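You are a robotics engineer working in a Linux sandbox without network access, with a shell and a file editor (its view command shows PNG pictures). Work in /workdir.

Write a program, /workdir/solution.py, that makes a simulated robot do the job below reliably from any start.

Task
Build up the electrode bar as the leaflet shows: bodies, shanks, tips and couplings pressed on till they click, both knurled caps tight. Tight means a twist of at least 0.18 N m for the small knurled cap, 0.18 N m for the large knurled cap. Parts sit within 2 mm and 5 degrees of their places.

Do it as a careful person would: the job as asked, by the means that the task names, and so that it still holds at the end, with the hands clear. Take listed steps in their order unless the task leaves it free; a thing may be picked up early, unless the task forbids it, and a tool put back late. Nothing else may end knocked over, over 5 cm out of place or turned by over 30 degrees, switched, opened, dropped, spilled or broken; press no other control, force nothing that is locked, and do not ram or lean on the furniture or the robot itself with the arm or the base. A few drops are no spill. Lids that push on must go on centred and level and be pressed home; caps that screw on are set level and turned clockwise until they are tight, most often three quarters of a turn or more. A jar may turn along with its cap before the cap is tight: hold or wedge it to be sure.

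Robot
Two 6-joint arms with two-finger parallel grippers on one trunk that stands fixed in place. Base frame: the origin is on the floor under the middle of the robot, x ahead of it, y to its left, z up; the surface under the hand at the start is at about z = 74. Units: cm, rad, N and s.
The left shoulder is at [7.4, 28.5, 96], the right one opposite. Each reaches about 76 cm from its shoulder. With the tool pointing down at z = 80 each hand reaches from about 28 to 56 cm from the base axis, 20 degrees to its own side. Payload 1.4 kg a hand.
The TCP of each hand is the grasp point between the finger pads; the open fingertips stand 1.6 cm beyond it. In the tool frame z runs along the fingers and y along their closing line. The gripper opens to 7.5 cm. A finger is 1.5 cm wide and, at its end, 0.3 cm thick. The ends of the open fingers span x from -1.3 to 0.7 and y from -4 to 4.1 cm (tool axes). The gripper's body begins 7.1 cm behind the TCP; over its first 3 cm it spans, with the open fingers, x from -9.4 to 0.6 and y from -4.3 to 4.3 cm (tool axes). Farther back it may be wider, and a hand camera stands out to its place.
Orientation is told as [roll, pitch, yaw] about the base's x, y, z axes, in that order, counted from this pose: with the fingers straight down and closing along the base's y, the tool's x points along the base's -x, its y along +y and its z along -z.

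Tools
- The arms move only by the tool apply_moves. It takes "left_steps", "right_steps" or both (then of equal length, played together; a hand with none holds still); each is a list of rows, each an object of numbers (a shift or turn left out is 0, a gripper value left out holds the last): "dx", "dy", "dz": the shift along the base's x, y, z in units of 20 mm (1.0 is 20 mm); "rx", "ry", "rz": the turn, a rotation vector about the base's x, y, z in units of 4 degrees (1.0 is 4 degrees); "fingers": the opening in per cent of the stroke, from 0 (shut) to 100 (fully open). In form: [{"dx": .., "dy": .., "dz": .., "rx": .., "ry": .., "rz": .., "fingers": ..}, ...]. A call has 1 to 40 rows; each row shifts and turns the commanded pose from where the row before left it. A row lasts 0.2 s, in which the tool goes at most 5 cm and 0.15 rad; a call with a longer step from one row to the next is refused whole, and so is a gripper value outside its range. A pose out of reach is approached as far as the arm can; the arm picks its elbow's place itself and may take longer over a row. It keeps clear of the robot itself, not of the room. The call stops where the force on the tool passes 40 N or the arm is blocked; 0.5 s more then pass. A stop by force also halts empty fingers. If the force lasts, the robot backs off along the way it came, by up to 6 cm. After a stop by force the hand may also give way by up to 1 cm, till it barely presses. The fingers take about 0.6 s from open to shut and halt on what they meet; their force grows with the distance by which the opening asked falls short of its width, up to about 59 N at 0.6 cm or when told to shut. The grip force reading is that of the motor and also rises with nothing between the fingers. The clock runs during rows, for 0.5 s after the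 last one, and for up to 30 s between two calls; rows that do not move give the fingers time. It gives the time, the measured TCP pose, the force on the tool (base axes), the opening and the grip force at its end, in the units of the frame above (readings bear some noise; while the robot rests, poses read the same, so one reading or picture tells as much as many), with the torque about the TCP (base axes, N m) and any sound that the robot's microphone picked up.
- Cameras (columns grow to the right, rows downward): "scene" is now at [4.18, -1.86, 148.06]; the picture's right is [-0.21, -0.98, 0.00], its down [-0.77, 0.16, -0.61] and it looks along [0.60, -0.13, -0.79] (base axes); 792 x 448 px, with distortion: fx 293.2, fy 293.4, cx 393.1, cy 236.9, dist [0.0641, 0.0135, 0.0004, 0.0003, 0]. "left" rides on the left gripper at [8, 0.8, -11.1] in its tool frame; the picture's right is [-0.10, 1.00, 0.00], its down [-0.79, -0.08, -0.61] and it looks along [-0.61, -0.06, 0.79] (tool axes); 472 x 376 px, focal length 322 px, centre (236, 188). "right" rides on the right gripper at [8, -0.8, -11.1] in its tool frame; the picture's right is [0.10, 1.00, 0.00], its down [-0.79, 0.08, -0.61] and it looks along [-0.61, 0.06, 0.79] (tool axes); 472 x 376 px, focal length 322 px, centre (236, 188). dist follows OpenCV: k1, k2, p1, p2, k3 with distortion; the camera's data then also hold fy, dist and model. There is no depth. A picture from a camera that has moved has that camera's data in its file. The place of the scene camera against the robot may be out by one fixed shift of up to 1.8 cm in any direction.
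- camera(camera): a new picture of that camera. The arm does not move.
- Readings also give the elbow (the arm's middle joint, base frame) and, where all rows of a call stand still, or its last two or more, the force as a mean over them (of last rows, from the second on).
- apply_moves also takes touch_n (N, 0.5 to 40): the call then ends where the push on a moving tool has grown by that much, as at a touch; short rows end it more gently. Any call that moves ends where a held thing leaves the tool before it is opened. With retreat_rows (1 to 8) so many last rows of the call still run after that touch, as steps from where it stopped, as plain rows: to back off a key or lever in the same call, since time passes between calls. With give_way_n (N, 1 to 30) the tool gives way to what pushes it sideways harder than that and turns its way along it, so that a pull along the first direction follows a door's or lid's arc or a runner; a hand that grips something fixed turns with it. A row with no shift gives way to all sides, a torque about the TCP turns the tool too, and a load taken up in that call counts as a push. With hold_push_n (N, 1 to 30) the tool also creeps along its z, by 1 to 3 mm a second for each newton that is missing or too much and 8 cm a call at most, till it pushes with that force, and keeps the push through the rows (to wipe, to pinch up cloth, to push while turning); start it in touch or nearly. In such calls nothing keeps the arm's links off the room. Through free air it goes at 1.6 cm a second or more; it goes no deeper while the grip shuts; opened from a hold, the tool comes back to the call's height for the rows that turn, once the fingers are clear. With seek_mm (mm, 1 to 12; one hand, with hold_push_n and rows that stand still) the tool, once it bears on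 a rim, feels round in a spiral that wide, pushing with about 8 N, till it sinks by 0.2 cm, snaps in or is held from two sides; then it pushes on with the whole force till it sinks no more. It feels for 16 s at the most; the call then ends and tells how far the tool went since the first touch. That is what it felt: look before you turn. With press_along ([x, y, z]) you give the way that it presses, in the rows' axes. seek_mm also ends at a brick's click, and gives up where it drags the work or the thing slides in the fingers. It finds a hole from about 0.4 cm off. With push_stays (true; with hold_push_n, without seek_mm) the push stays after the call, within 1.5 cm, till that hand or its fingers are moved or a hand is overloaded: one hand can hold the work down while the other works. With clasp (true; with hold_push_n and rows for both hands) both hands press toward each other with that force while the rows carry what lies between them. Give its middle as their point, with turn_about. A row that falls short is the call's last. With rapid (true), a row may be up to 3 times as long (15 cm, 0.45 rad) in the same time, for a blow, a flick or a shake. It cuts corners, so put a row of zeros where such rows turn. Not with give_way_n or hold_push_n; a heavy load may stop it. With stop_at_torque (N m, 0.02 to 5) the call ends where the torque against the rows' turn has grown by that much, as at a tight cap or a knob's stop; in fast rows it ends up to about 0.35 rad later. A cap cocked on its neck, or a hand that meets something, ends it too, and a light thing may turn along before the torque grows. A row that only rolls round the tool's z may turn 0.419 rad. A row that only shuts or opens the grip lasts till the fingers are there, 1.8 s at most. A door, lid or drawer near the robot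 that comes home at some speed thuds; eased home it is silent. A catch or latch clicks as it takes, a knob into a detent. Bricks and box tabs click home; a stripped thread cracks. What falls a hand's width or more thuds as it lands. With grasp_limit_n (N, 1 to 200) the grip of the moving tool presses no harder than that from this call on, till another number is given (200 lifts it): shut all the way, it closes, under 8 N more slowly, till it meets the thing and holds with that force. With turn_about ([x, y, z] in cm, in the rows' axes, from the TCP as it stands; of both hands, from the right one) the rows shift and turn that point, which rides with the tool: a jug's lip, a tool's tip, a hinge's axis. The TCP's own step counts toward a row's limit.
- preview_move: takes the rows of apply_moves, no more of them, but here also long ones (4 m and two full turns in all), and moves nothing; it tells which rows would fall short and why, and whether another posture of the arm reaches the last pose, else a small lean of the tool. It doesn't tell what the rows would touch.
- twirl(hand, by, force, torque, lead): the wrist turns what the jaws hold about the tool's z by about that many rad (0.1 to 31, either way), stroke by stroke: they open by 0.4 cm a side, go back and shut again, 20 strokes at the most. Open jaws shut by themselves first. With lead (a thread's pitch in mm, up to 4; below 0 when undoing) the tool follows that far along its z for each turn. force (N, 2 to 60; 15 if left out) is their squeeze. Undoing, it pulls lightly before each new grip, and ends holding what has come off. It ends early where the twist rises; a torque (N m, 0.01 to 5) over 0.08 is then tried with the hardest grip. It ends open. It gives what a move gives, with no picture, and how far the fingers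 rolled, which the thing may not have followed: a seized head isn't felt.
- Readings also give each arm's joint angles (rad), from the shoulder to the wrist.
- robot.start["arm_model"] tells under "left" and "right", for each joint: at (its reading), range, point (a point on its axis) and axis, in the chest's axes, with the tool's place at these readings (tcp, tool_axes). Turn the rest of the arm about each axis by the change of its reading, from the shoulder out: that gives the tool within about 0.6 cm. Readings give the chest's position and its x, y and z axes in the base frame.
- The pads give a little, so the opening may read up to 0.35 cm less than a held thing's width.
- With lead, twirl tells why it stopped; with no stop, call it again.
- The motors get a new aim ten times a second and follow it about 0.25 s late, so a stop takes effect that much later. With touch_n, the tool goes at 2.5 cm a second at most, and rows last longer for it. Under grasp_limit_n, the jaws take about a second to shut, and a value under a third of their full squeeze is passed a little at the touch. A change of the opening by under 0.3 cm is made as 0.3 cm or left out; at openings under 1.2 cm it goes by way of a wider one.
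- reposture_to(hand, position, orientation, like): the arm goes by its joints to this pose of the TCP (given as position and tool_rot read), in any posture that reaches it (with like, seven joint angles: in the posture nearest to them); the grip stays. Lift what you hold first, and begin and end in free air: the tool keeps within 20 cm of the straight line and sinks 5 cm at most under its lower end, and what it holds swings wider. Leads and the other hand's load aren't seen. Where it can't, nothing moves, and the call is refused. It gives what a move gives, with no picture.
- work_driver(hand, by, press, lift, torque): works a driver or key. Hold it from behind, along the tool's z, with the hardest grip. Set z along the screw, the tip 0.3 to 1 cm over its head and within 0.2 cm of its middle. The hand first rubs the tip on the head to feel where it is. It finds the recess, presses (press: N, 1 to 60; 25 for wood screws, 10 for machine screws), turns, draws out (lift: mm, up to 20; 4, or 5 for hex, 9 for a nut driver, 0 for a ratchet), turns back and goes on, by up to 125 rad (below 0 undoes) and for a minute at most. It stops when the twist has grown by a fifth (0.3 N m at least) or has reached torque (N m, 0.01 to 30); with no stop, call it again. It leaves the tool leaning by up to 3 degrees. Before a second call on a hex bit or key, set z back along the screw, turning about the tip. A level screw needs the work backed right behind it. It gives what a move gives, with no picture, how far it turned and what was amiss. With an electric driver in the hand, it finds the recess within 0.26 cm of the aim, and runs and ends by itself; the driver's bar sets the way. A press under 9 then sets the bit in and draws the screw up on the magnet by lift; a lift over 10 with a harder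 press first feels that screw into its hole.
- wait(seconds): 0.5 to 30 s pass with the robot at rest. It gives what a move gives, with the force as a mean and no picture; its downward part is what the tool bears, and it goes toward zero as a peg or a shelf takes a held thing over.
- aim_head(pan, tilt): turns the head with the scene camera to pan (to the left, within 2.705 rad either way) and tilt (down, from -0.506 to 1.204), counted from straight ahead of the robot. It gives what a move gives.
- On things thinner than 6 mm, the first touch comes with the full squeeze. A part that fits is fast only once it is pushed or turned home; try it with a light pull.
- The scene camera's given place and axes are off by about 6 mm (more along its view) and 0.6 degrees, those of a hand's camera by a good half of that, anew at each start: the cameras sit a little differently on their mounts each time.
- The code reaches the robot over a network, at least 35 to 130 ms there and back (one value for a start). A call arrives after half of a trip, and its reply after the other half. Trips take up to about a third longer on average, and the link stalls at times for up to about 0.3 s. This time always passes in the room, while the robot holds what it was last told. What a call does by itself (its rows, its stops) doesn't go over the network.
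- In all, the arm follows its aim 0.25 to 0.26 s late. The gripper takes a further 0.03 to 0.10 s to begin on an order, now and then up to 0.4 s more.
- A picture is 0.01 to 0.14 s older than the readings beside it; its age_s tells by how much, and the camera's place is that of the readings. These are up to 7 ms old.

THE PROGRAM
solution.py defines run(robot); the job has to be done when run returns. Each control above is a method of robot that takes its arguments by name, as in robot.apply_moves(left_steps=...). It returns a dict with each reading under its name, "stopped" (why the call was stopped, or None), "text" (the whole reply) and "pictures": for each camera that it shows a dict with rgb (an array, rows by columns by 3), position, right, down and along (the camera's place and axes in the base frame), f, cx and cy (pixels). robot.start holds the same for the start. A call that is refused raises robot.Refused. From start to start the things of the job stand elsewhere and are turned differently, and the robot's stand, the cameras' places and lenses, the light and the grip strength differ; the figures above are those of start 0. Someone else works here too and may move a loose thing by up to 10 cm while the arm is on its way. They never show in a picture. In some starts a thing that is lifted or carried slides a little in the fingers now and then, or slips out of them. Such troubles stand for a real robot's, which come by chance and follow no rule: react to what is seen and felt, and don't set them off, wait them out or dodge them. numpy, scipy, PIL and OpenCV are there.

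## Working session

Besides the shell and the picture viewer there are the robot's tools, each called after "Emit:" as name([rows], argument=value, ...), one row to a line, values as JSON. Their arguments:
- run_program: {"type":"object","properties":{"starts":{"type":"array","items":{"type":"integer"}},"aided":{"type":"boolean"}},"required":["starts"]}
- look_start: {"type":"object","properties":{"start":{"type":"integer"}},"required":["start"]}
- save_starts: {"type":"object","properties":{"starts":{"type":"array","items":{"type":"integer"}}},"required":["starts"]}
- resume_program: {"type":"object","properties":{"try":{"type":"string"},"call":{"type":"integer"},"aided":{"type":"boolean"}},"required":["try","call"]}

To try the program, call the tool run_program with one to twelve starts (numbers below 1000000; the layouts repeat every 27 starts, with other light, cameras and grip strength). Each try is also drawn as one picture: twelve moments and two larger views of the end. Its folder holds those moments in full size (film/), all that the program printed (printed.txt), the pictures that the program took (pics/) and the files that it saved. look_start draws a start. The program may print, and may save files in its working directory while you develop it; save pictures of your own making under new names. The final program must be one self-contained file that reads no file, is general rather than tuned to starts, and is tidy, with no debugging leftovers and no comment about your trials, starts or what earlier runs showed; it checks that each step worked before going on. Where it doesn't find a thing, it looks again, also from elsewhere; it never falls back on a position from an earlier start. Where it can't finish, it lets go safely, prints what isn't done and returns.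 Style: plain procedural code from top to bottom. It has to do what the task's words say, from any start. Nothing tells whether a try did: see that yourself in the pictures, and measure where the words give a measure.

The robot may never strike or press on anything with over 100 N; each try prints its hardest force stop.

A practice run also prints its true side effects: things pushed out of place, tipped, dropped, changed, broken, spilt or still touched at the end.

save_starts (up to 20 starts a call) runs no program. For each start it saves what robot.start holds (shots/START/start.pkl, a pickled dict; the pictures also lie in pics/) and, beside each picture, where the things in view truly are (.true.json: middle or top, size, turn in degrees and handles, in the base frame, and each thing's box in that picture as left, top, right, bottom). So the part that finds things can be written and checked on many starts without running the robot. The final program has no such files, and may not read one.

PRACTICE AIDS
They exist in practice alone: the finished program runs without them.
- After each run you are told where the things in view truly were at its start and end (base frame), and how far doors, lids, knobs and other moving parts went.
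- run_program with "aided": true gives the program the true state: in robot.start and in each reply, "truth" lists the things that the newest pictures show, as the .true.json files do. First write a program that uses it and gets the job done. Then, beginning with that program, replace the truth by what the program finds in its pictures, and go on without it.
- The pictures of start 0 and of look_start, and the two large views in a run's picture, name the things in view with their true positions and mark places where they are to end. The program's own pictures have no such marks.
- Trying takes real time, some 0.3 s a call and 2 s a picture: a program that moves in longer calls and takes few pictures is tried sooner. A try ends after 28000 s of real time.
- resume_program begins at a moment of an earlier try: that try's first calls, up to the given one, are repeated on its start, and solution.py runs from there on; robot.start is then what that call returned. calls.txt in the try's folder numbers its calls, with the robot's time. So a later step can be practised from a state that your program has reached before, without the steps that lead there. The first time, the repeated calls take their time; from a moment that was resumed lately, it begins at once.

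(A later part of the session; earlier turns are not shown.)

```bash
cd /workdir && cat src/p2_cam.py
```

```text
# ---------------------------------------------------------------------------------------------- pictures

FINGER_OUTLINE = np.array([[-4.54, 0.175, -3.04], [-0.757, -0.02, 1.31], [0.45, 0.013, 1.665], [0.545, 0.265, 1.63],
                           [0.62, 0.754, -1.208], [0.64, 1.733, -3.606]])


def nominal_mount(hand):
    """The pose of a hand's camera in its tool frame, by design."""
    s = SIDE[hand]
    axes = [[-0.0975 * s, 0.9952, 0], [-0.7872, -0.077 * s, -0.6118], [-0.6089, -0.0596 * s, 0.791]]
    return np.array([8.04, 0.79 * s, -11.03]), nearest_rotation(np.array(axes).T)


def make_view(name, picture):
    """A picture with its camera's pose and the state of the hands."""
    axes = nearest_rotation(np.array([picture['right'], picture['down'], picture['along']], float).T)
    view = dict(name=name, pos=np.array(picture['position'], float), rot=axes, f=picture['f'],
                centre=np.array([picture['cx'], picture['cy']]) - 0.5, dist=picture.get('dist'),
                image=cv2.GaussianBlur(picture['rgb'].astype(np.float32), (0, 0), 0.6),
                hands={hand: (arm['q'] + arm['slack'], arm['gap']) for hand, arm in ARM.items()})
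    place_view(view)
    return view


def place_view(view):
    """Sets the hands' and the camera's poses by the present calibration."""
    view['tools'] = {hand: true_chain(hand, q)[:2] for hand, (q, _) in view['hands'].items()}
    if view['name'] in ARM:
        pos, rot = view['tools'][view['name']]
        mount_pos, mount_rot = ARM[view['name']]['mount']
        view['pos'], view['rot'] = pos + rot @ mount_pos, rot @ mount_rot
    elif 'head' in WORLD:
        view['pos'], view['rot'] = compose(WORLD['bar'], *WORLD['head'])


def photograph(name):
    return make_view(name, note(WORLD['robot'].camera(camera=name))['pictures'][name])


def project(view, points):
    local = (points - view['pos']) @ view['rot']
    flat = local[..., :2] / np.maximum(local[..., 2:], 0.5)
    if view['dist'] is not None:
        r2 = np.minimum((flat ** 2).sum(-1, keepdims=True), 4)
        flat = flat * (1 + view['dist'][0] * r2 + view['dist'][1] * r2 ** 2)
    return flat * view['f'] + view['centre']


def at_height(view, pixels, height):
    """The points at this height that the pixels show."""
    bent = flat = (np.asarray(pixels, float) - view['centre']) / view['f']
    for _ in range(0 if view['dist'] is None else 6):
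        r2 = (flat ** 2).sum(-1, keepdims=True)
        flat = bent / (1 + view['dist'][0] * r2 + view['dist'][1] * r2 ** 2)
    rays = np.concatenate([flat, np.ones(flat.shape[:-1] + (1,))], -1) @ view['rot'].T
    return view['pos'] + rays * ((height - view['pos'][2]) / np.minimum(rays[..., 2:], -0.02))


def sample(image, pixels):
    grid = pixels.reshape(len(pixels), -1, 2).astype(np.float32)
    values = cv2.remap(image, grid[..., 0], grid[..., 1], cv2.INTER_LINEAR, borderMode=cv2.BORDER_REPLICATE)
    return values.reshape(pixels.shape[:-1] + image.shape[2:])


def unmasked(mask, pixels):
    """Which pixels lie in the picture and off the mask."""
    inside = ((pixels > 2) & (pixels < np.array(mask.shape[::-1]) - 3)).all(-1)
    index = np.rint(pixels * inside[..., None]).astype(int)
    return inside & (mask[index[..., 1], index[..., 0]] == 0)


def paint(mask, view, pieces, value=1):
    """Fills the outlines of convex pieces, each given by its corners. What lies behind the camera is cut off."""
    for piece in pieces:
        depth = (piece - view['pos']) @ view['rot'][:, 2] - 2
        front, back = np.nonzero(np.outer(depth > 0, depth <= 0))
        cuts = piece[front] + (piece[back] - piece[front]) * (depth[front] / (depth[front] - depth[back]))[:, None]
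        if (depth > 0).any():
            corners = np.rint(8 * project(view, np.vstack([piece[depth > 0], cuts]))).astype(np.int32)
            cv2.fillConvexPoly(mask, cv2.convexHull(corners), value, shift=3)
    return mask


def grown(mask, pixels):
    return cv2.dilate(mask, cv2.getStructuringElement(cv2.MORPH_ELLIPSE, (2 * pixels + 1,) * 2))


def framed(mask):
    """The mask with a border, in which things are cut off."""
    return np.pad(mask[14:-14, 14:-14], 14, constant_values=1)


def box_corners(low, high):
    return np.array([[x, y, z] for x in (low[0], high[0]) for y in (low[1], high[1]) for z in (low[2], high[2])], float)


def hand_pieces(gap, with_camera):
    """The gripper as convex pieces in its tool frame."""
    tip = np.array([[0.45, 0, 1.6], [-0.65, 0, 1.6], [0.45, 0.3, 1.6], [-0.65, 0.3, 1.6]])
    knee = np.array([[0.62, 0, -1.2], [-3.1, 0, -1.2], [0.62, 0.76, -1.2], [-3.1, 0.76, -1.2]])
    root = np.array([[0.7, 0, -5.8], [-7.4, 0, -5.8], [0.7, 2.7, -5.8], [-7.4, 2.7, -5.8]])
    foot = box_corners((-9.4, 0, -9), (0.3, 2.7, -7.2))
    pieces = [(np.vstack(pair) + [0, gap / 2, 0]) * [1, s, 1]
              for pair in ((tip, knee), (knee, root), (root, foot)) for s in (1, -1)]
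    pieces += [box_corners((-9.4, -5.2, -11), (0.3, 5.2, -7.2)), box_corners((-9.4, -3.3, -9), (0.9, 3.3, -6.5))]
    if with_camera:
        camera = box_corners((-0.95, -1.75, -0.95), (0.95, 1.75, 0.95)) @ about(1, 0.66) + [8.9, 0, -11.85]
        pieces += [box_corners((-7.6, -3.2, -27), (-1.1, 3.2, -11)), box_corners((-1, -1.2, -12.8), (8, 1.2, -11.4)), camera]
    return pieces


def arm_mask(view, margin=2):
    """The pixels that show the robot."""
    mask = np.zeros(view['image'].shape[:2], np.uint8)
    for hand, (q, gap) in view['hands'].items():
        pos, rot = view['tools'][hand]
        paint(mask, view, [pos + piece @ rot.T for piece in hand_pieces(gap, hand != view['name'])])
        if hand != view['name']:
            joints = true_chain(hand, q)[2]
            cube = box_corners((-4.5,) * 3, (4.5,) * 3)
            paint(mask, view, [np.vstack([a + cube, b + cube]) for a, b in zip(joints[1:4], joints[2:5])])
    return grown(mask, margin)


def edge_normals(view, points, along, outward):
    """Where edge points lie in the picture, and their outward normals there."""
    pixels = project(view, points)
    normals = unit((project(view, points + 0.01 * along) - pixels)[:, ::-1] * [1, -1])
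    return pixels, normals * np.sign(((project(view, points + 0.01 * outward) - pixels) * normals).sum(1))[:, None]


def find_edges(image, pixels, normals, reach, polarity):
    """How far along each normal the best edge lies, and its strength. The colour must change by the polarity."""
    offsets = np.arange(-reach - 1, reach + 1.01, 0.5)
    line = pixels[:, None] + offsets[:, None] * normals[:, None]
    aside = (normals[:, ::-1] * [1, -1])[:, None]
    profile = (sample(image, line) + sample(image, line + aside) + sample(image, line - aside)) / 3
    change, offsets = profile[:, 2:] - profile[:, :-2], offsets[1:-1]
    size = np.linalg.norm(change, axis=2) * ((change * polarity[:, None]).sum(2) >= 0)
    peaks = np.zeros_like(size)
    peaks[:, 1:-1] = size[:, 1:-1] * (size[:, 1:-1] >= size[:, 2:]) * (size[:, 1:-1] > size[:, :-2])
    best = np.argmax(np.minimum(peaks, 25) * np.exp(-(offsets / reach) ** 2), 1).clip(1, len(offsets) - 2)
    a, b, c = (size[np.arange(len(best)), best + i] for i in (-1, 0, 1))
    return offsets[best] + 0.25 * np.clip((a - c) / np.minimum(a - 2 * b + c, -1e-3), -1, 1), peaks[np.arange(len(best)), best]


def edge_slopes(view, points, normals, pivot):
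    """How far edge points move along their normals as they are shifted, or turned about the pivot."""
    local = (points - view['pos']) @ view['rot']
    depth = local[:, 2:]
    slope = np.hstack([normals, -(normals * local[:, :2]).sum(1, keepdims=True) / depth]) * view['f'] / depth @ view['rot'].T
    return np.hstack([slope, np.cross(points - pivot, slope)])


def robust_step(slopes, shifts, strengths, reach, prior, so_far):
    """The change of the unknowns that suits most edges, its information matrix and the share of edges that agree."""
    step = np.zeros(slopes.shape[1])
    trust = np.minimum(strengths / 12, 1) * (strengths > 3)
    for scale in np.maximum(np.array([0.5, 0.3, 0.15, 0.15]) * reach, 0.5):
        weights = 0.2 * trust / (1 + ((shifts - slopes @ step) / scale) ** 2) ** 2 / scale ** 2
        information = slopes.T @ (slopes * weights[:, None])
        step = np.linalg.solve(information + prior, slopes.T @ (weights * shifts) - prior @ so_far)
    return step, information, np.mean((np.abs(shifts - slopes @ step) < 0.9) & (strengths > 3))


def spread(*sigmas):
    return np.diag(1 / np.array(sigmas, float) ** 2)


def fit_mount(hand, views):
    """Finds how the camera sits on the hand, from where its pictures show the open fingers."""
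    views = [view for view in views if view['hands'][hand][1] > 1]
    counts = (14, 4, 3, 7, 12)
    line = np.vstack([a + (b - a) * (np.arange(n)[:, None] + 0.5) / n
                      for a, b, n in zip(FINGER_OUTLINE, FINGER_OUTLINE[1:], counts)])
    along = np.repeat(np.diff(FINGER_OUTLINE, axis=0), counts, axis=0)
    inner = np.arange(len(line)) < sum(counts[:2])
    nominal = nominal_mount(hand)

    def finger_edges(view, mount):
        gap = view['hands'][hand][1]
        seen = ~inner | (gap > 2.5)
        camera = dict(view, pos=mount[0], rot=mount[1])
        for s in (1, -1):
            points = (line[seen] + [0, gap / 2, 0]) * [1, s, 1]
            pixels = project(camera, points)
            ahead = project(camera, points + 0.01 * along[seen] * [1, s, 1]) - pixels
            yield camera, points, pixels, unit(ahead[:, ::-1] * [s, -s])

    shifts = np.stack(np.meshgrid(*[np.arange(-0.9, 0.91, 0.1)] * 3), -1).reshape(-1, 3)
    score = -8 * (shifts ** 2).sum(1)
    for view in views:
        bright = np.log(view['image'].sum(2) + 20)
        for camera, points, _, normals in finger_edges(view, nominal):
            pixels = project(camera, points - shifts[:, None])
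            score += np.clip(sample(bright, pixels + 2 * normals) - sample(bright, pixels - 2 * normals), -0.3, 0.3).sum(1)
    mount = (nominal[0] + shifts[np.argmax(score)], nominal[1])
    for reach in (4, 3, 2, 2):
        found = [(-edge_slopes(camera, points, normals, mount[0]),
                  *find_edges(view['image'], pixels, normals, reach, np.ones((len(points), 3))))
                 for view in views for camera, points, pixels, normals in finger_edges(view, mount)]
        so_far = np.r_[mount[0] - nominal[0], turn_vector(mount[1] @ nominal[1].T)]
        step, information, _ = robust_step(*map(np.concatenate, zip(*found)), reach, spread(.3, .3, .3, .004, .004, .004), so_far)
        mount = (mount[0] + step[:3], turn(step[3:]) @ mount[1])
    ARM[hand]['mount'] = mount
    ARM[hand]['mount seen'] = (so_far + step, information + spread(.3, .3, .3, .004, .004, .004))


# ---------------------------------------------------------------------------------------------- the bar

BAR_HALF = np.array([2.4, 15.66])
BAR_TOP = 4.2
PLATE_HALF = np.array([4.83, 16.52])
PLATE_TOP = 0.8
HOLES = {'IN': (13.8, 0.5), 'LONG': (9.2, 0.81), 'SMALL': (3.2, 0.81),
         'LARGE': (-3.2, 0.81), 'SHORT': (-9.2, 0.81), 'OUT': (-13.8, 0.5)}


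def bar_edge_table():
    """Points on the bar's edges, each with its direction, outward side, face and colour change."""
    rows = []

    def add(a, b, outward, face, polarity):
        a, b = np.array(a, float), np.array(b, float)
        count = max(2, round(np.linalg.norm(b - a) / 0.5))
        rows.extend((a + (b - a) * (i + 0.5) / count, unit(b - a), outward, face, polarity) for i in range(count))

    for half, z, on_top, polarity in ((BAR_HALF, BAR_TOP, True, (-1, 0, 0)), (BAR_HALF, PLATE_TOP, False, (-1, 0.5, 0.5)),
                                      (PLATE_HALF, PLATE_TOP, True, (0, 0, 0))):
        x, y = half
        for s in (1, -1):
            add((s * x, -y, z), (s * x, y, z), (s, 0, 0), UP if on_top else (s, 0, 0), polarity)
            add((-x, s * y, z), (x, s * y, z), (0, s, 0), UP if on_top else (0, s, 0), polarity)
    for y, radius in HOLES.values():
        for angle in np.arange(16) * np.pi / 8:
            out = np.array([np.cos(angle), np.sin(angle), 0])
            rows.append(([0, y, BAR_TOP] + radius * out, np.cross(UP, out), out, UP, (0, 0, 0)))
        for s in (1, -1) if radius > 0.6 else ():
            x, z = -BAR_HALF[0], 3.24 + 0.69 * s
            add((x, y - 1.83, z), (x, y + 1.83, z), (0, 0, s), (-1, 0, 0), (0, -1, -1))
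            add((x, y + 1.83 * s, 2.55), (x, y + 1.83 * s, 3.93), (0, s, 0), (-1, 0, 0), (0, -1, -1))
    return np.array([[np.array(v, float) for v in row] for row in rows]).transpose(1, 0, 2)


BAR_EDGES = bar_edge_table()


def hidden_by_box(points, eye, low, high):
    rays = np.where(np.abs(eye - points) < 1e-9, 1e-9, eye - points)
    a, b = (low - points) / rays, (high - points) / rays
    enter, leave = np.minimum(a, b).max(-1), np.maximum(a, b).min(-1)
    return (leave > enter) & (leave > 0) & (enter < 1)


def copper_evidence(view):
    """For each pixel, from -1 to 1: is it redder than the bench and the robot? Glare may be copper too."""
    log = np.log(view['image'] + 8)
    glare = np.minimum((view['image'][..., 0] - 240) / 10, 0.3)
    return np.clip(np.maximum((log[..., 0] - log[..., 1] - 0.15) * 6, glare), -1, 1)


def camera_on_bar(view):
    """The view with its camera's pose in the bar's frame."""
    pos, rot = WORLD['bar']
    return dict(view, pos=rot.T @ (view['pos'] - pos), rot=rot.T @ view['rot'])


def aimed_at_bar(camera, mask):
    """An uncalibrated camera, turned till the bar's outline covers the copper in its picture."""
    copper = cv2.resize(copper_evidence(camera) * (mask == 0), None, fx=0.25, fy=0.25, interpolation=cv2.INTER_AREA)
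    corners = box_corners((*-BAR_HALF, PLATE_TOP), (*BAR_HALF, BAR_TOP))
    turns = np.stack(np.meshgrid(np.arange(-9, 10), np.arange(-9, 10), np.arange(-8, 9, 2)), -1).reshape(-1, 3)
    rots = camera['rot'] @ turn(np.radians(turns))
    scores = -0.3 * (turns ** 2).sum(1)
    for i, rot in enumerate(rots):
        outline = cv2.convexHull((4 * (project(dict(camera, rot=rot), corners) - 1.5)).astype(np.int32))
        scores[i] += (copper * cv2.fillConvexPoly(np.zeros(copper.shape, np.uint8), outline, 1, shift=4)).sum()
    return dict(camera, rot=rots[np.argmax(scores)])


def fit_bar(camera, mask, reaches, prior):
    """Moves a camera, given in the bar's frame, till the bar's edges fit. Gives the agreement and the information."""
    points, along, outward, faces, polarity = BAR_EDGES
    start = camera['pos'], camera['rot']
    for reach in reaches:
        pixels, normals = edge_normals(camera, points, along, outward)
        seen = (unit(camera['pos'] - points) * faces).sum(1) > 0.2
        seen &= ~hidden_by_box(points, camera['pos'], np.r_[0.02 - BAR_HALF, 0], np.r_[BAR_HALF, BAR_TOP] - 0.02)
        seen &= unmasked(mask, pixels) & ((points - camera['pos']) @ camera['rot'][:, 2] > 3)
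        if seen.sum() < 30:
            return 0.0, None
        shifts, strengths = find_edges(camera['image'], pixels[seen], normals[seen], reach, polarity[seen])
        so_far = np.r_[camera['pos'] - start[0], turn_vector(camera['rot'] @ start[1].T)]
        slopes = -edge_slopes(camera, points[seen], normals[seen], camera['pos'])
        step, information, agreement = robust_step(slopes, shifts, strengths, reach, prior, so_far)
        camera['pos'], camera['rot'] = camera['pos'] + step[:3], turn(step[3:]) @ camera['rot']
    return agreement, information


def bench_grid(height, cell):
    x, y = np.meshgrid(np.arange(22, 90, cell), np.arange(-76, 60, cell), indexing='ij')
    return np.stack([x, y, np.full(x.shape, float(height))], -1)


def laid_out(view, channel, places):
    """What a channel of the picture holds at these places, or 0 where they are out of view."""
    pixels = project(view, places)
    return sample(channel.astype(np.float32), pixels) * unmasked(np.zeros(channel.shape), pixels)


def best_rectangle(evidence, places, half, yaws):
    """The middle and the yaw of the rectangle that covers most evidence on a map, and the share that it covers."""
    cell = places[1, 0, 0] - places[0, 0, 0]
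    reach = int(np.hypot(*half) / cell) + 1
    grid = np.stack(np.meshgrid(*[np.arange(-reach, reach + 1) * cell] * 2, indexing='ij'), -1)
    best = (-np.inf,)
    for yaw in yaws:
        kernel = (np.abs(grid @ about(2, yaw)[:2, :2]) < half).all(-1).astype(np.float32)
        cover = cv2.filter2D(evidence.astype(np.float32), -1, kernel / kernel.sum(), borderType=cv2.BORDER_CONSTANT)
        index = np.unravel_index(np.argmax(cover), cover.shape)
        best = max(best, (cover[index], yaw, tuple(places[index][:2])))
    return np.array(best[2]), best[1], best[0]


def find_bar(view):
    """Looks for the bar in a picture from the head, and measures the camera's pose against it."""
    places, mask = bench_grid(TABLE + BAR_TOP - 1, 0.4), arm_mask(view)
    copper = laid_out(view, copper_evidence(view) * (mask == 0), places)
    middle, yaw, share = best_rectangle(copper, places, BAR_HALF, np.radians(np.arange(-60, 61, 2)))
    if share > 0.5:
        WORLD['bar'] = (np.r_[middle, TABLE], about(2, yaw))
        camera = camera_on_bar(view)
        fit_bar(camera, mask, (8, 6, 4, 3, 2, 2), spread(1.5, 1.5, 1.5, .01, .01, .01))
        WORLD['head'] = camera['pos'], camera['rot']
    return share > 0.5


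# What an arm's six joint offsets and the two tilts of its base are like. Its second joint makes up for a tilt ahead.
ANGLE_MIX = np.eye(8) + np.outer(np.eye(8)[1], np.eye(8)[7])
ANGLE_MEAN = np.radians([0, 0.25, 0, 0, 0, 0, 0, -0.7])
ANGLE_LEEWAY = np.radians([0.5, 0.3, 0.4, 2.5, 2.5, 3.2, 0.3, 0.4])
HOME_LEEWAY = (0.15, 0.25, 0.15)


def arm_slopes(hand, q, point):
    """How a point of the tool shifts and turns with the arm's joint offsets and the tilt and shift of its base."""
    pos, rot, pivots, axes = true_chain(hand, q)
    pivots, axes = np.vstack([pivots, [ARM[hand]['base'][0]] * 2]), np.vstack([axes, np.eye(3)[:2]])
    return np.vstack([np.hstack([np.cross(axes, pos + rot @ point - pivots), axes]), np.eye(6)[:3]]).T


def calibrate():
    """Fits the bar's pose and each arm's joint offsets, base and camera mount to all sightings of the bar."""
    unknown = np.eye(38)
    for _ in range(3):
        bar_pos, bar_rot = WORLD['bar']
        leeway = spread(1e-3, 1e-3, 1e-3, 1e-4) if 'floor' in WORLD else spread(3, 3, 0.05, 0.1)
        terms = [(unknown[:4], leeway, np.array([0, 0, (TABLE - bar_pos[2]) * ('floor' not in WORLD), 0]))]
        for i, (hand, arm) in enumerate(ARM.items()):
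            model, mount = np.split(unknown[4 + 17 * i:21 + 17 * i], [11])
            nominal, (seen, information) = nominal_mount(hand), arm['mount seen']
            terms.append((mount, information, seen - np.r_[arm['mount'][0] - nominal[0], turn_vector(arm['mount'][1] @ nominal[1].T)]))
            angles = np.r_[arm['offset'], turn_vector(arm['base'][1])[:2]]
            terms.append((ANGLE_MIX @ model[:8], spread(*ANGLE_LEEWAY), ANGLE_MEAN - ANGLE_MIX @ angles))
            home = np.array([35, 25 * SIDE[hand], 90.0])
            q = inverse(hand, home, TOOL_DOWN)
            terms.append((arm_slopes(hand, q, np.zeros(3))[:3] @ model, spread(*HOME_LEEWAY), home - true_chain(hand, q)[0]))
            for q, camera_pos, camera_rot, covariance in arm['sightings']:
                tool = true_chain(hand, q)[:2]
                eye, measured = compose(tool, *arm['mount']), compose(WORLD['bar'], camera_pos, camera_rot)
                error = np.r_[measured[0] - eye[0], turn_vector(measured[1] @ eye[1].T)]
                slopes = arm_slopes(hand, q, arm['mount'][0]) @ model + np.kron(np.eye(2), tool[1]) @ mount
                slopes[:3] -= unknown[:3]
                slopes[:, 3] = -np.r_[np.cross(UP, measured[0] - bar_pos), UP]
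                both = np.kron(np.eye(2), bar_rot)
                weight = np.linalg.inv(both @ covariance @ both.T + np.diag([0.06 ** 2] * 3 + [0.0025 ** 2] * 3))
                terms.append((slopes, weight / (1 + error @ weight @ error / 20 * (len(arm['sightings']) > 3)), error))
        step = np.linalg.solve(sum(slopes.T @ weight @ slopes for slopes, weight, _ in terms),
                               sum(slopes.T @ weight @ error for slopes, weight, error in terms))
        WORLD['bar'] = (bar_pos + step[:3], about(2, step[3]) @ bar_rot)
        for arm, change in zip(ARM.values(), step[4:].reshape(2, 17)):
            arm['offset'] = arm['offset'] + change[:6]
            arm['base'] = (arm['base'][0] + change[8:11], turn(np.r_[change[6:8], 0]) @ arm['base'][1])
            arm['mount'] = (arm['mount'][0] + change[11:14], turn(change[14:]) @ arm['mount'][1])


def sight_bar(view, mask):
    """Measures a hand camera's pose against the bar and keeps the sighting. Gives that camera, or None.

    The long edges fit anywhere along the bar, so the fit is begun at several places along it.
    """
    arm, starts, fits = ARM[view['name']], [camera_on_bar(view)], []
    span, leeway, least = (1.0, 0.02, 0.55) if arm['calibrated'] else (2.5, 0.05, 0.78)
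    if not arm['calibrated']:
        starts.append(aimed_at_bar(starts[0], mask))
        for start in starts:
            fit_bar(start, mask, (12, 10, 8, 6), spread(1.5, 1.5, 1.5, .1, .1, .1))
    for start, shift in product(starts, np.arange(-span, span + 0.1, 0.5)):
        camera = dict(start, pos=start['pos'] + [0, shift, 0])
        agreement, information = fit_bar(camera, mask, (8, 5, 3, 2, 2), spread(*[25 * leeway] * 3, *[leeway] * 3))
        fits.append((agreement - 0.04 * (arm['calibrated'] and shift != 0), information, camera))
    agreement, information, camera = max(fits, key=lambda fit: fit[0])
    WORLD['last fits'] = [(fit[0], fit[2]['pos'][1] - starts[0]['pos'][1]) for fit in fits]  #D
    if agreement < least:
        return None
    doubt = max(abs(fit[2]['pos'][1] - camera['pos'][1]) for fit in fits if fit[0] > agreement - 0.04)
    covariance = np.linalg.inv(information + spread(2, 2, 2, .2, .2, .2)) + np.diag([0, doubt ** 2, 0, 0, 0, 0])
    arm['sightings'].append((view['hands'][view['name']][0], camera['pos'], camera['rot'], covariance))
    return dict(camera, doubt=doubt)
```

```bash
cd /workdir && cat src/p3_things.py
```

```text
# ---------------------------------------------------------------------------------------------- things

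def turned_shape(colour, *pieces, dip=0.0):
    """A turned part. Each piece is a convex run of (height, radius) from the end that goes in first. Lying, its top may dip."""
    angles = np.arange(20) * np.pi / 10
    ring = np.stack([np.cos(angles), np.sin(angles), 0 * angles], -1) * 1.008
    radius = max(r for piece in pieces for _, r in piece)
    length = max(z for piece in pieces for z, _ in piece)
    lying = [(about(2, yaw) @ about(1, np.pi / 2 + dip), radius - dip / 3) for yaw in np.radians(np.arange(0, 360, 15))]
    return dict(colour=colour, radius=radius, length=length, middle=np.array([0, 0, length / 2]), extent=length,
                pieces=[np.vstack([ring * r + z * UP for z, r in piece]) for piece in pieces],
                drums=np.array([(piece[0][0], piece[-1][0], max(r for _, r in piece)) for piece in pieces]),
                rests=[(np.eye(3), length / 2)] + lying)


def block_shape(colour, size, tilt, yaws):
    half = np.array(size) / 2
    corners = box_corners(-half, half)
    height = -(corners @ about(1, tilt).T)[:, 2].min()
    return dict(colour=colour, half=half, middle=np.zeros(3), extent=max(size), pieces=[corners],
                rests=[(about(2, yaw) @ about(1, tilt), height) for yaw in np.radians(yaws)])


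def drum(low, high, radius):
    return [(low, radius - 0.05), (low + 0.05, radius), (high - 0.05, radius), (high, radius - 0.05)]


def body(r):
    return turned_shape('copper', drum(0, 1.6, 0.78), drum(1.6, 3.58, r), drum(3.58, 4.36, r - 0.35))


def pin(r):
    collar, point = [(1.6, r + 0.35), (1.84, r + 0.35)], [(1.84, r), (3.5, r), (4.17, 0.35 * r)]
    return turned_shape('ceramic', drum(0, 1.6, r), collar, point, dip=0.2)


def cap(r):
    return turned_shape('copper', [(0, r), (2.55, r), (2.8, r - 0.2)])


def shank(length):
    return turned_shape('copper', drum(0, 1.6, 0.78), drum(1.6, length - 1.05, 1.07), drum(length - 1.05, length, 0.7))


def coupling(colour):
    sleeve = [(1.35, 0.9), (1.43, 0.98), (3.4, 0.98), (3.55, 0.83)]
    return turned_shape(colour, drum(0, 1.35, 0.5), sleeve, drum(3.55, 3.98, 0.51), [(3.98, 0.5), (4.03, 0.55), (4.64, 0.55), (4.74, 0.45)])


TIP = turned_shape('copper', [(0, 0.97), (1.6, 0.97), (1.85, 0.9), (2.14, 0.57), (2.28, 0.2)])
SHAPES = {'leaflet': block_shape('white', (0.3, 42.4, 30), 0.52, np.arange(-30, 31, 3)),
          'white holder': block_shape('white', (11.2, 12, 2.6), 0, np.arange(0, 180, 6)),
          'black holder': block_shape('dark', (10.4, 17, 2.8), 0, np.arange(0, 180, 6)),
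          'small body': body(1.28), 'large body': body(1.67),
          'small bush': turned_shape('yellow', drum(0, 2.8, 0.68)), 'large bush': turned_shape('yellow', drum(0, 2.8, 0.88)),
          'small pin': pin(0.295), 'large pin': pin(0.49), 'small cap': cap(1.27), 'large cap': cap(1.67),
          'long tube': turned_shape('beige', drum(0, 7.8, 0.35)), 'short tube': turned_shape('beige', drum(0, 5.8, 0.35)),
          'long shank': shank(7.56), 'short shank': shank(5.56), 'first tip': TIP, 'second tip': TIP,
          'blue coupling': coupling('blue'), 'red coupling': coupling('red')}
HOLDERS = ('white holder', 'black holder')
FURNITURE = ('leaflet', *HOLDERS)
TUBE_HOLES = {'long tube': (-2.8, -6.0), 'short tube': (-2.8, 0.0)}
TUBE_FOOT, HOLDER_TOP = 0.6, 2.8

# The leaflet's order. For each part: its hole, the height of its foot on the bar, how far above
# that it meets what it goes into or over, and how it is fastened.
STEPS = {'small body': ('SMALL', 2.6, (1.6,), 'press'), 'large body': ('LARGE', 2.6, (1.6,), 'press'),
         'small bush': ('SMALL', 5.2, (1.8,), None), 'large bush': ('LARGE', 5.2, (1.8,), None),
         'small pin': ('SMALL', 6.4, (1.6,), None), 'large pin': ('LARGE', 6.4, (1.6,), None),
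         'small cap': ('SMALL', 6.7, (3.9, 1.6), 'screw'), 'large cap': ('LARGE', 6.7, (3.9, 1.6), 'screw'),
         'long tube': ('LONG', 1.3, (2.9, 1.3), None), 'short tube': ('SHORT', 1.3, (2.9, 1.3), None),
         'long shank': ('LONG', 2.6, (6.5, 1.6), 'press'), 'short shank': ('SHORT', 2.6, (4.5, 1.6), 'press'),
         'first tip': ('LONG', 9.2, (0.98,), 'press'), 'second tip': ('SHORT', 7.2, (0.98,), 'press'),
         'blue coupling': ('IN', 2.85, (1.35,), 'press'), 'red coupling': ('OUT', 2.85, (1.35,), 'press')}

THINGS = {}     # for each thing: its shape, its pose and its state (lost, loose, held, set, stuck or mounted)


def holder_of(thing):
    return next((hand for hand, arm in ARM.items() if arm['held'] == thing['name']), None)


def middle_of(thing):
    return thing['pos'] + thing['rot'] @ thing['middle']


def placed(thing, middle, rot, sunk=0.0):
    """A copy of the thing at another pose. So much of its lower end is sunk out of sight."""
    return dict(thing, pos=middle - rot @ thing['middle'], rot=rot, sunk=sunk)


def end_for_end(thing):
    return placed(thing, middle_of(thing), thing['rot'] @ about(0, np.pi))


def pieces_of(thing):
    floor = [-np.inf, -np.inf, thing['sunk'] or -np.inf]
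    return [thing['pos'] + np.maximum(piece, floor) @ thing['rot'].T for piece in thing['pieces']]


def stands(thing):
    """Whether the thing is one that stands on the bench rather than lies."""
    return not thing['name'].endswith(('body', 'tube', 'shank', 'coupling'))


def weight_of(thing):
    low, high, radius = thing['drums'].T
    return np.pi * radius ** 2 @ (high - low) * (0.065 if thing['colour'] == 'copper' else 0.02)


def seat_of(name, bar=None):
    """A copy of the part at its place on the bar."""
    hole, height, entries, _ = STEPS[name]
    pos, rot = compose(bar or WORLD['bar'], np.array([0, HOLES[hole][0], height]), np.eye(3))
    sunk = entries[0] if name.endswith(('bush', 'pin')) else max(BAR_TOP - height, 0.0)
    return dict(THINGS[name], pos=pos, rot=rot, sunk=sunk, entries=entries)


def bar_pieces():
    pos, rot = WORLD['bar']
    return [pos + box_corners((*-half, 0), (*half, top)) @ rot.T for half, top in ((BAR_HALF, BAR_TOP), (PLATE_HALF, PLATE_TOP))]


def evidence(view, colour):
    """For each pixel, from -1 to 1: has it this colour? Colours are judged against the bench's."""
    if 'colours' not in view:
        log = np.log(view['image'] + 10)
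        tones = np.stack([log[..., 0] - log[..., 1], log[..., 2] - log[..., 1], log[..., 1]], -1)
        grey = np.median(tones[arm_mask(view) > 0], axis=0)
        bench = (tones[..., 0] < grey[0] - 0.14) & (np.abs(tones[..., 1] - grey[1]) < 0.16) & (tones[..., 2] > 4.1)
        u, v, light = np.moveaxis(tones - (np.median(tones[bench], axis=0) if bench.sum() > 2000 else [-0.24, 0, 4.85]), -1, 0)
        size, hue = np.hypot(u, v), np.degrees(np.arctan2(v, u))

        def tint(low, high, least):
            return np.minimum(np.minimum(hue - low, high - hue) / 5, (size - least) / 0.12)

        neutral = (0.2 - np.hypot(np.maximum(u - 0.25, 0), v)) / 0.08
        olive = np.minimum(tint(-66, -30, 0.18), (0.7 - size) / 0.1)
        brass = np.minimum(tint(-75, -25, 0.33), 0.4)
        white = np.minimum(neutral, np.minimum((u - 0.12) / 0.06, (light + 0.2) / 0.25))
        pale = np.where(np.minimum(neutral, u - 0.12) > 0, light, -1.0).astype(np.float32)
        narrow = pale - cv2.morphologyEx(pale, cv2.MORPH_OPEN, np.ones((29, 29), np.uint8))
        dark = np.minimum(neutral, np.minimum((2.5 * u - light - 0.65) / 0.2, (-0.12 - light) / 0.12))
        thin = cv2.morphologyEx(light.astype(np.float32), cv2.MORPH_BLACKHAT, cv2.getStructuringElement(cv2.MORPH_ELLIPSE, (17, 17)))
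        thin = np.minimum(neutral + 0.5, (thin - np.maximum(0.4 * cv2.dilate(thin, np.ones((5, 5))), 0.2)) / 0.15)
        holder = THINGS['black holder']
        on_dark = grown(paint(np.zeros(u.shape, np.uint8), view, bar_pieces() + pieces_of(holder) * (holder['state'] != 'lost')), 3)
        view['colours'] = dict(
            ceramic=np.where(on_dark, thin, np.maximum(thin, dark)),
            beige=np.minimum(np.minimum(neutral, (u - 0.12) / 0.06), np.minimum((narrow - 0.2) / 0.15, (light + 0.6) / 0.25)),
            copper=np.max([tint(-54, -14, 0.36), olive, np.minimum(white, np.minimum((light - 0.4) / 0.1, 0.4))], axis=0),
            yellow=tint(-90, -54, 0.36), red=np.maximum(tint(-18, 12, 0.6), brass), blue=np.maximum(tint(70, 140, 0.22), brass),
            dark=dark, white=white,
            bench=np.min([0.14 - u, 0.14 - np.abs(v), light + 1.0], axis=0) / 0.05)
    return np.clip(view['colours'][colour], -1, 1).astype(np.float32)


def block_boxes():
    """The bar and the holders: each one's pose, and its lowest and highest corner."""
    holders = [(box['pos'], box['rot'], -box['half'], box['half']) for box in map(THINGS.get, HOLDERS) if box['state'] != 'lost']
    return [(*WORLD['bar'], np.r_[-BAR_HALF, 0], np.r_[BAR_HALF, BAR_TOP]), *holders]


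def behind_blocks(points, eye):
    """Which points the bar or a holder hides."""
    return np.any([hidden_by_box((points - pos) @ rot, (eye - pos) @ rot, low, high) for pos, rot, low, high in block_boxes()], axis=0)


def ground_under(point):
    """The height of the bench, or of the block that stands there."""
    return TABLE + max(np.all(np.abs((point - pos) @ rot)[:2] < high[:2]) * (high - low)[2] for pos, rot, low, high in block_boxes())


def clutter(view, thing):
    """The pixels where the thing can't be told from what else is known, and those where parts or blocks may hide it."""
    alike, parts, blocks = arm_mask(view), *np.zeros((2, *view['image'].shape[:2]), np.uint8)
    bar, plate = bar_pieces()
    paint(alike if thing['colour'] == 'copper' else blocks, view, [bar])
    if thing['colour'] == 'dark':
        alike |= paint(np.zeros_like(blocks), view, [plate]) & ~blocks
    for known in THINGS.values():
        if known['name'] != thing['name'] and known['state'] != 'lost':
            same = known['colour'] in (thing['colour'], 'white' if thing['colour'] in ('dark', 'beige') else '') or known['name'] == 'leaflet'
            paint(alike if same else blocks if known['name'] in HOLDERS else parts, view, pieces_of(known))
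    return grown(alike, 2), grown(parts, 1), grown(blocks, 1)


def outline(view, thing):
    """Points along the thing's outline in a picture, their pixels and their outward normals."""
    hulls = []
    for piece in pieces_of(thing):
        corners = piece[cv2.convexHull(project(view, piece).astype(np.float32), returnPoints=False).ravel()]
        pixels = project(view, corners)
        sides = np.roll(pixels, -1, 0) - pixels
        hulls.append((corners, pixels, unit(sides[:, ::-1] * [1, -1]), np.r_[0, np.cumsum(np.linalg.norm(sides, axis=1))]))
    spacing = max(2.0, sum(hull[3][-1] for hull in hulls) / 200)
    found = []
    for corners, _, normals, run in hulls:
        where = np.interp(np.arange(spacing / 2, run[-1], spacing), run, np.arange(len(run)))
        side = where.astype(int)
        points = corners[side] + (where % 1)[:, None] * (np.roll(corners, -1, 0) - corners)[side]
        pixels = project(view, points)
        beyond = pixels + 1.2 * normals[side]
        free = np.all([((beyond[:, None] - hull[1]) * hull[2]).sum(2).max(1) > 0 for hull in hulls], axis=0)
        found.append((points[free], pixels[free], normals[side][free]))
    return [np.concatenate(column) for column in zip(*found)]


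def refine(thing, view, prior, reaches=(0.6, 0.4, 0.25, 0.15, 0.15), mask=None):
    """Moves a copy of the thing till its outline fits. It gets the share of edges that agree, and that was in view."""
    thing, start = dict(thing, fit=0.0, seen=0.0), thing
    if not in_picture(view, middle_of(thing), thing['extent'] / 2):
        return thing
    image = 20 * evidence(view, thing['colour'])[..., None]
    if mask is None:
        alike, parts, blocks = clutter(view, thing)
        mask = alike | parts | blocks * bool(thing['colour'] not in ('ceramic', 'beige') and middle_of(thing)[2] < TABLE + HOLDER_TOP)
    grain = max(0.08, thing['extent'] / 60)
    for reach in reaches:
        middle = middle_of(thing)
        points, pixels, normals = outline(view, thing)
        seen = unmasked(mask, pixels) & ('half' in thing or ~behind_blocks(points, view['pos']))
        if seen.sum() < 8:
            return dict(start, fit=0.0, seen=0.0)
        scale = max(1.0, grain * view['f'] / np.linalg.norm(middle - view['pos']))
        shifts, strengths = find_edges(image, pixels[seen], normals[seen], round(scale * reach / 0.08), -np.ones((seen.sum(), 1)))
        slopes = edge_slopes(view, points[seen], normals[seen], middle)
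        step, information, fit = robust_step(slopes / scale, shifts / scale, strengths, reach / 0.08, prior, change_of(start, thing))
        thing = dict(changed(thing, step), fit=fit, seen=seen.mean(), information=information)
    return thing


def sharpen(thing, view, prior, start, mask):
    """Fits a thing that is nearly right to the picture's plain edges, which are finer than those of its colour."""
    for reach in (4, 3, 2, 2):
        points, pixels, normals = outline(view, thing)
        seen = unmasked(mask, pixels) & ~behind_blocks(points, view['pos'])
        if seen.sum() < 8:
            return dict(thing, fit=0.0, seen=0.0)
        shifts, strengths = find_edges(view['image'], pixels[seen], normals[seen], reach, np.zeros((seen.sum(), 3)))
        slopes = edge_slopes(view, points[seen], normals[seen], middle_of(thing))
        step, _, fit = robust_step(slopes, shifts, strengths, reach, prior, change_of(start, thing))
        thing = dict(changed(thing, step), fit=fit, seen=seen.mean())
    return thing


def change_of(thing, moved):
    return np.r_[middle_of(moved) - middle_of(thing), turn_vector(moved['rot'] @ thing['rot'].T)]


def changed(thing, step):
    return placed(thing, middle_of(thing) + step[:3], turn(step[3:]) @ thing['rot'], thing['sunk'])


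def in_picture(view, point, radius=0.0):
    depth = (point - view['pos']) @ view['rot'][:, 2]
    return depth > 5 and (np.abs(project(view, point) - view['centre']) < view['centre'] + radius * view['f'] / depth).all()


def resting_prior(thing, height, aside=2.0):
    """How freely a thing at rest may differ from its guessed pose, given how well its height and its place are known."""
    tilt = 0.005 if thing['rot'][2, 2] > 0.8 and not thing['sunk'] else height / 4
    return spread(aside, aside, height, tilt, tilt, 0.15 * aside)


def weighed(view, thing):
    """The evidence for the thing, without what else is known."""
    alike, parts, blocks = clutter(view, thing)
    image = evidence(view, thing['colour'])
    return np.where(parts | blocks, np.maximum(image, 0), image) * (alike == 0)


def in_reach(points, distance):
    return (points[..., 0] > 22) & (np.hypot(points[..., 0] - 6, np.abs(points[..., 1]) - 30) < distance)


def seeds(view, image, thing, fallen):
    """The places on the bench where patches of the picture could be the thing. If it has fallen, it may be on a block."""
    patches = cv2.morphologyEx((image > 0.45).astype(np.uint8), cv2.MORPH_CLOSE, np.ones((3, 3), np.uint8))
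    _, labels, stats, _ = cv2.connectedComponentsWithStats(patches)
    depth = cv2.blur(patches.astype(np.float32), (2 * int(thing['extent']) + 3,) * 2)
    grounds = [TABLE] + [TABLE + (high - low)[2] for *_, low, high in block_boxes() if fallen]
    for label, ground in product(np.flatnonzero(stats[:, 4] > 12)[1:], grounds):
        rows, columns = np.nonzero(labels == label)
        weights = depth[rows, columns] ** 4
        place = at_height(view, np.array([columns @ weights, rows @ weights]) / weights.sum(), ground + thing['rests'][-1][1])
        area = stats[label, 4] * (np.linalg.norm(place - view['pos']) / view['f']) ** 2
        if 0.03 < area / thing['extent'] ** 2 < 8 and in_reach(place, 90 if 'half' in thing else 74) and ground in (TABLE, ground_under(place)):
            yield place, ground


def best_rests(thing, seed, ground, views, images):
    """The thing in those unlike resting poses near a seed in which it covers most evidence. That area is their merit."""
    cell = max(0.2, thing['extent'] / 30)
    shift, half = 14, int(0.65 * thing['extent'] / cell) + 6
    grid = np.stack(np.meshgrid(*[np.arange(-half - shift, half + shift + 1) * cell] * 2, [0.0]), -1)[:, :, 0] + seed
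    maps = []
    for view, image in zip(views, images):
        if in_picture(view, seed):
            pixels = project(view, grid)
            maps.append((view, sample(image, pixels) * unmasked(np.zeros(image.shape), pixels)))
    maps = sorted(maps, key=lambda pair: -np.abs(pair[1][half:-half, half:-half]).sum())[:3]
    options = [dict(thing, merit=0.0, fit=None)]
    for rot, height in thing['rests'] if maps else ():
        usual = (rot[2, 2] > 0.8) == stands(thing) and 'tube' not in thing['name']
        if not (usual or thing['upset']):
            continue
        guess, score = placed(thing, np.r_[seed[:2], ground + height], rot), 0
        for view, flat in maps:
            stencil, down = np.zeros((8 * half + 4,) * 2, np.uint8), view['pos'][2] - seed[2]
            for piece in pieces_of(guess):
                cast = view['pos'] + (piece - view['pos']) * down / np.maximum(view['pos'][2] - piece[:, 2:], 1) - seed
                cv2.fillConvexPoly(stencil, cv2.convexHull(np.rint(32 * (cast[:, :2] / cell + half) + 12).astype(np.int32)), 255, shift=3)
            stencil = cv2.resize(stencil, None, fx=0.25, fy=0.25, interpolation=cv2.INTER_AREA).astype(np.float32) / 255
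            cover = cv2.matchTemplate(flat, stencil, cv2.TM_CCORR)
            score = score + (0.9 * cv2.dilate(cover, np.ones((3, 3))) + 0.1 * cover) * cell ** 2 * down / np.linalg.norm(view['pos'] - seed) / len(maps)
        score *= 1 if usual else 0.7
        row, column = np.unravel_index(np.argmax(score), score.shape)
        options.append(dict(guess, merit=score[row, column], fit=None, pos=guess['pos'] + cell * np.array([column - shift, row - shift, 0])))
    best = []
    for option in sorted(options, key=lambda option: -option['merit']):
        alike = [np.linalg.norm(middle_of(option) - middle_of(other)) < 1.5 and abs(option['rot'][:, 2] @ other['rot'][:, 2]) > 0.8 for other in best]
        if not best or option['merit'] > 0.7 * best[0]['merit'] and not any(alike):
            best.append(option)
    return best[:4]


def facing(thing, view):
    """From 1 where the camera looks straight at a part's top, to -1 where it looks at its foot."""
    return unit(view['pos'] - middle_of(thing)) @ thing['rot'][:, 2]


def wrong_end(thing, view):
    """Whether a picture shows a fallen cap's mouth, which is deep red inside, where its top should be, or the reverse."""
    if not (thing['upset'] and 'cap' in thing['name'] and abs(facing(thing, view)) > 0.65):
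        return False
    top = facing(thing, view) > 0
    ring = carried(thing['pos'], thing['rot'], 0.55 * thing['pieces'][0][:20] + top * thing['length'] * UP)
    red, green, _ = np.log(sample(view['image'], project(view, ring)[None])[0] + 10).T
    return np.median(red - green) > 0.68 if top else np.median(red - green) < 0.55


def fuse(thing, views, height):
    """Fits a thing at rest in each picture, and weighs the results."""
    matrix, vector, fits = resting_prior(thing, height), np.zeros(6), [(0.0, 1e-3)]
    for view in views:
        found = refine(thing, view, resting_prior(thing, min(height, 0.15)))
        fits.append((found['fit'] * (1 - 0.5 * wrong_end(found, view)), found['seen']))
        if found['fit'] > 0.45 and found['seen'] > 0.3:
            ray = np.r_[middle_of(found) - view['pos'], 0, 0, 0]
            noise = np.diag([(0.006 * np.linalg.norm(ray)) ** 2] * 3 + [0.01 ** 2] * 3) + np.outer(ray, ray) * 0.06 ** 2
            weight = np.linalg.inv(np.linalg.inv(found['information'] + spread(9, 9, 9, 2, 2, 2)) + noise)
            matrix, vector = matrix + weight, vector + weight @ change_of(thing, found)
    fit, seen = np.transpose(fits)
    return dict(changed(thing, np.linalg.solve(matrix, vector)), fit=fit @ seen ** 2 / (seen @ seen), seen=seen.max())


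def near_blocks(points):
    """Whether any of these points is over or beside the bar's plate or a holder."""
    areas = [(WORLD['bar'], PLATE_HALF)] + [((THINGS[name]['pos'], THINGS[name]['rot']), THINGS[name]['half'][:2]) for name in HOLDERS]
    return any((np.abs(((points - pos) @ rot)[..., :2]) < half + 0.8).all(-1).any() for (pos, rot), half in areas)


def settle(thing, views):
    """Refines a thing that was just found. It may stand or lie on a block, and lie either way round."""
    along = thing['pos'] + np.outer(np.linspace(0, 2, 5), thing['rot'] @ thing['middle'])
    guesses, height = [thing], 0.05
    if 'drums' in thing and not thing['sunk'] and near_blocks(along):
        foot = np.vstack(pieces_of(thing))[:, 2].min() - TABLE
        guesses += [dict(thing, pos=thing['pos'] + (level - foot) * UP) for level in (0, PLATE_TOP) if abs(level - foot) > 0.2]
        height = 0.3
    found = dict(max((fuse(guess, views, height) for guess in guesses), key=lambda guess: guess['fit']), lead=1.0)
    if abs(thing['rot'][2, 2]) < 0.5 and thing['colour'] in ('copper', 'ceramic', 'red', 'blue') or thing['upset'] and 'cap' in thing['name']:
        back = fuse(end_for_end(found), views, height)
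        found = dict(back if back['fit'] > found['fit'] else found, lead=abs(back['fit'] - found['fit']))
    return found


def in_holder(tubes):
    """The tubes in their holes of the black holder, which may stand either way round."""
    holder = THINGS['black holder']
    for tube, way in product(tubes, (1, -1) if holder['state'] != 'lost' else ()):
        foot = np.r_[holder['pos'][:2] + way * holder['rot'][:2, :2] @ TUBE_HOLES[tube['name']], TABLE + TUBE_FOOT]
        yield dict(tube, pos=foot, rot=np.eye(3), sunk=HOLDER_TOP - TUBE_FOOT, merit=50.0, fit=None)


def standing(pins, views, images):
    """The pins at the places where most pictures show a thin, dark upright."""
    votes = weights = 0
    for view, image in zip(views, images):
        image = cv2.dilate(image, np.ones((3, 3)))
        for level in np.arange(0.9, 4.2, 0.6):
            places = bench_grid(TABLE + level, 0.3)
            vote = laid_out(view, image, places) * (np.linalg.norm(places - view['pos'], axis=-1) < 50)
            votes, weights = votes + vote, weights + np.abs(vote)
    votes = cv2.blur(votes / (weights + 6), (2, 2)) * in_reach(places, 74)
    ring = cv2.circle(np.zeros((11, 11), np.uint8), (5, 5), 5, 1)
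    votes -= 0.7 * cv2.dilate(votes, ring)
    for _ in range(6):
        best = np.unravel_index(np.argmax(votes), votes.shape)
        for pin, foot in product(pins, (0, PLATE_TOP) if near_blocks(places[best]) else (0,)):
            yield dict(pin, pos=np.r_[places[best][:2], TABLE + foot], rot=np.eye(3), sunk=0.0, merit=5 * votes[best], fit=None)
        votes[np.linalg.norm(places - places[best], axis=-1) < 2] = -1


def search(names, views):
    """Looks for lost things in these pictures, the plainest first."""
    for colour in dict.fromkeys(THINGS[name]['colour'] for name in names):
        guesses = {}
        while lost := [THINGS[name] for name in names if THINGS[name]['state'] == 'lost' and THINGS[name]['colour'] == colour]:
            images = [weighed(view, lost[0]) for view in views]
            fallen = any(thing['upset'] for thing in lost)
            for guess in in_holder(lost) if colour == 'beige' else standing(lost, views, images) if colour == 'ceramic' else ():
                guesses.setdefault((guess['name'], 0, *guess['pos']), guess)
            for place, ground in [seed for view, image in zip(views, images) for seed in seeds(view, image, lost[0], fallen)]:
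                for thing in lost:
                    if all(np.linalg.norm(place - key[2:]) > 1.8 for key in guesses if key[0] == thing['name']):
                        for rank, guess in enumerate(best_rests(thing, place, ground, views, images)):
                            guesses[(thing['name'], rank, *place)] = guess
            while guesses:
                key = max(guesses, key=lambda key: guesses[key]['merit'])
                found = guesses[key]
                if found['merit'] <= 0.2 or found['fit'] is not None:
                    break
                found = settle(found, views)
                misses = sum(np.linalg.norm(place - middle_of(found)) < 2.5 for place in found['misses'])
                merit = found['merit'] * found['fit'] ** 2 * 0.4 ** misses
                guesses[key] = dict(found, merit=merit * (found['fit'] > 0.5 and found['seen'] > 0.4))
            if not guesses or found['merit'] <= 0.2:
                break
            THINGS[found['name']].update(found, state='loose', examined=False)
            guesses = {key: guess for key, guess in guesses.items() if key[0] != found['name']
                       and np.linalg.norm(middle_of(guess) - middle_of(found)) > (guess['extent'] + found['extent']) / 2 + 1}
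```

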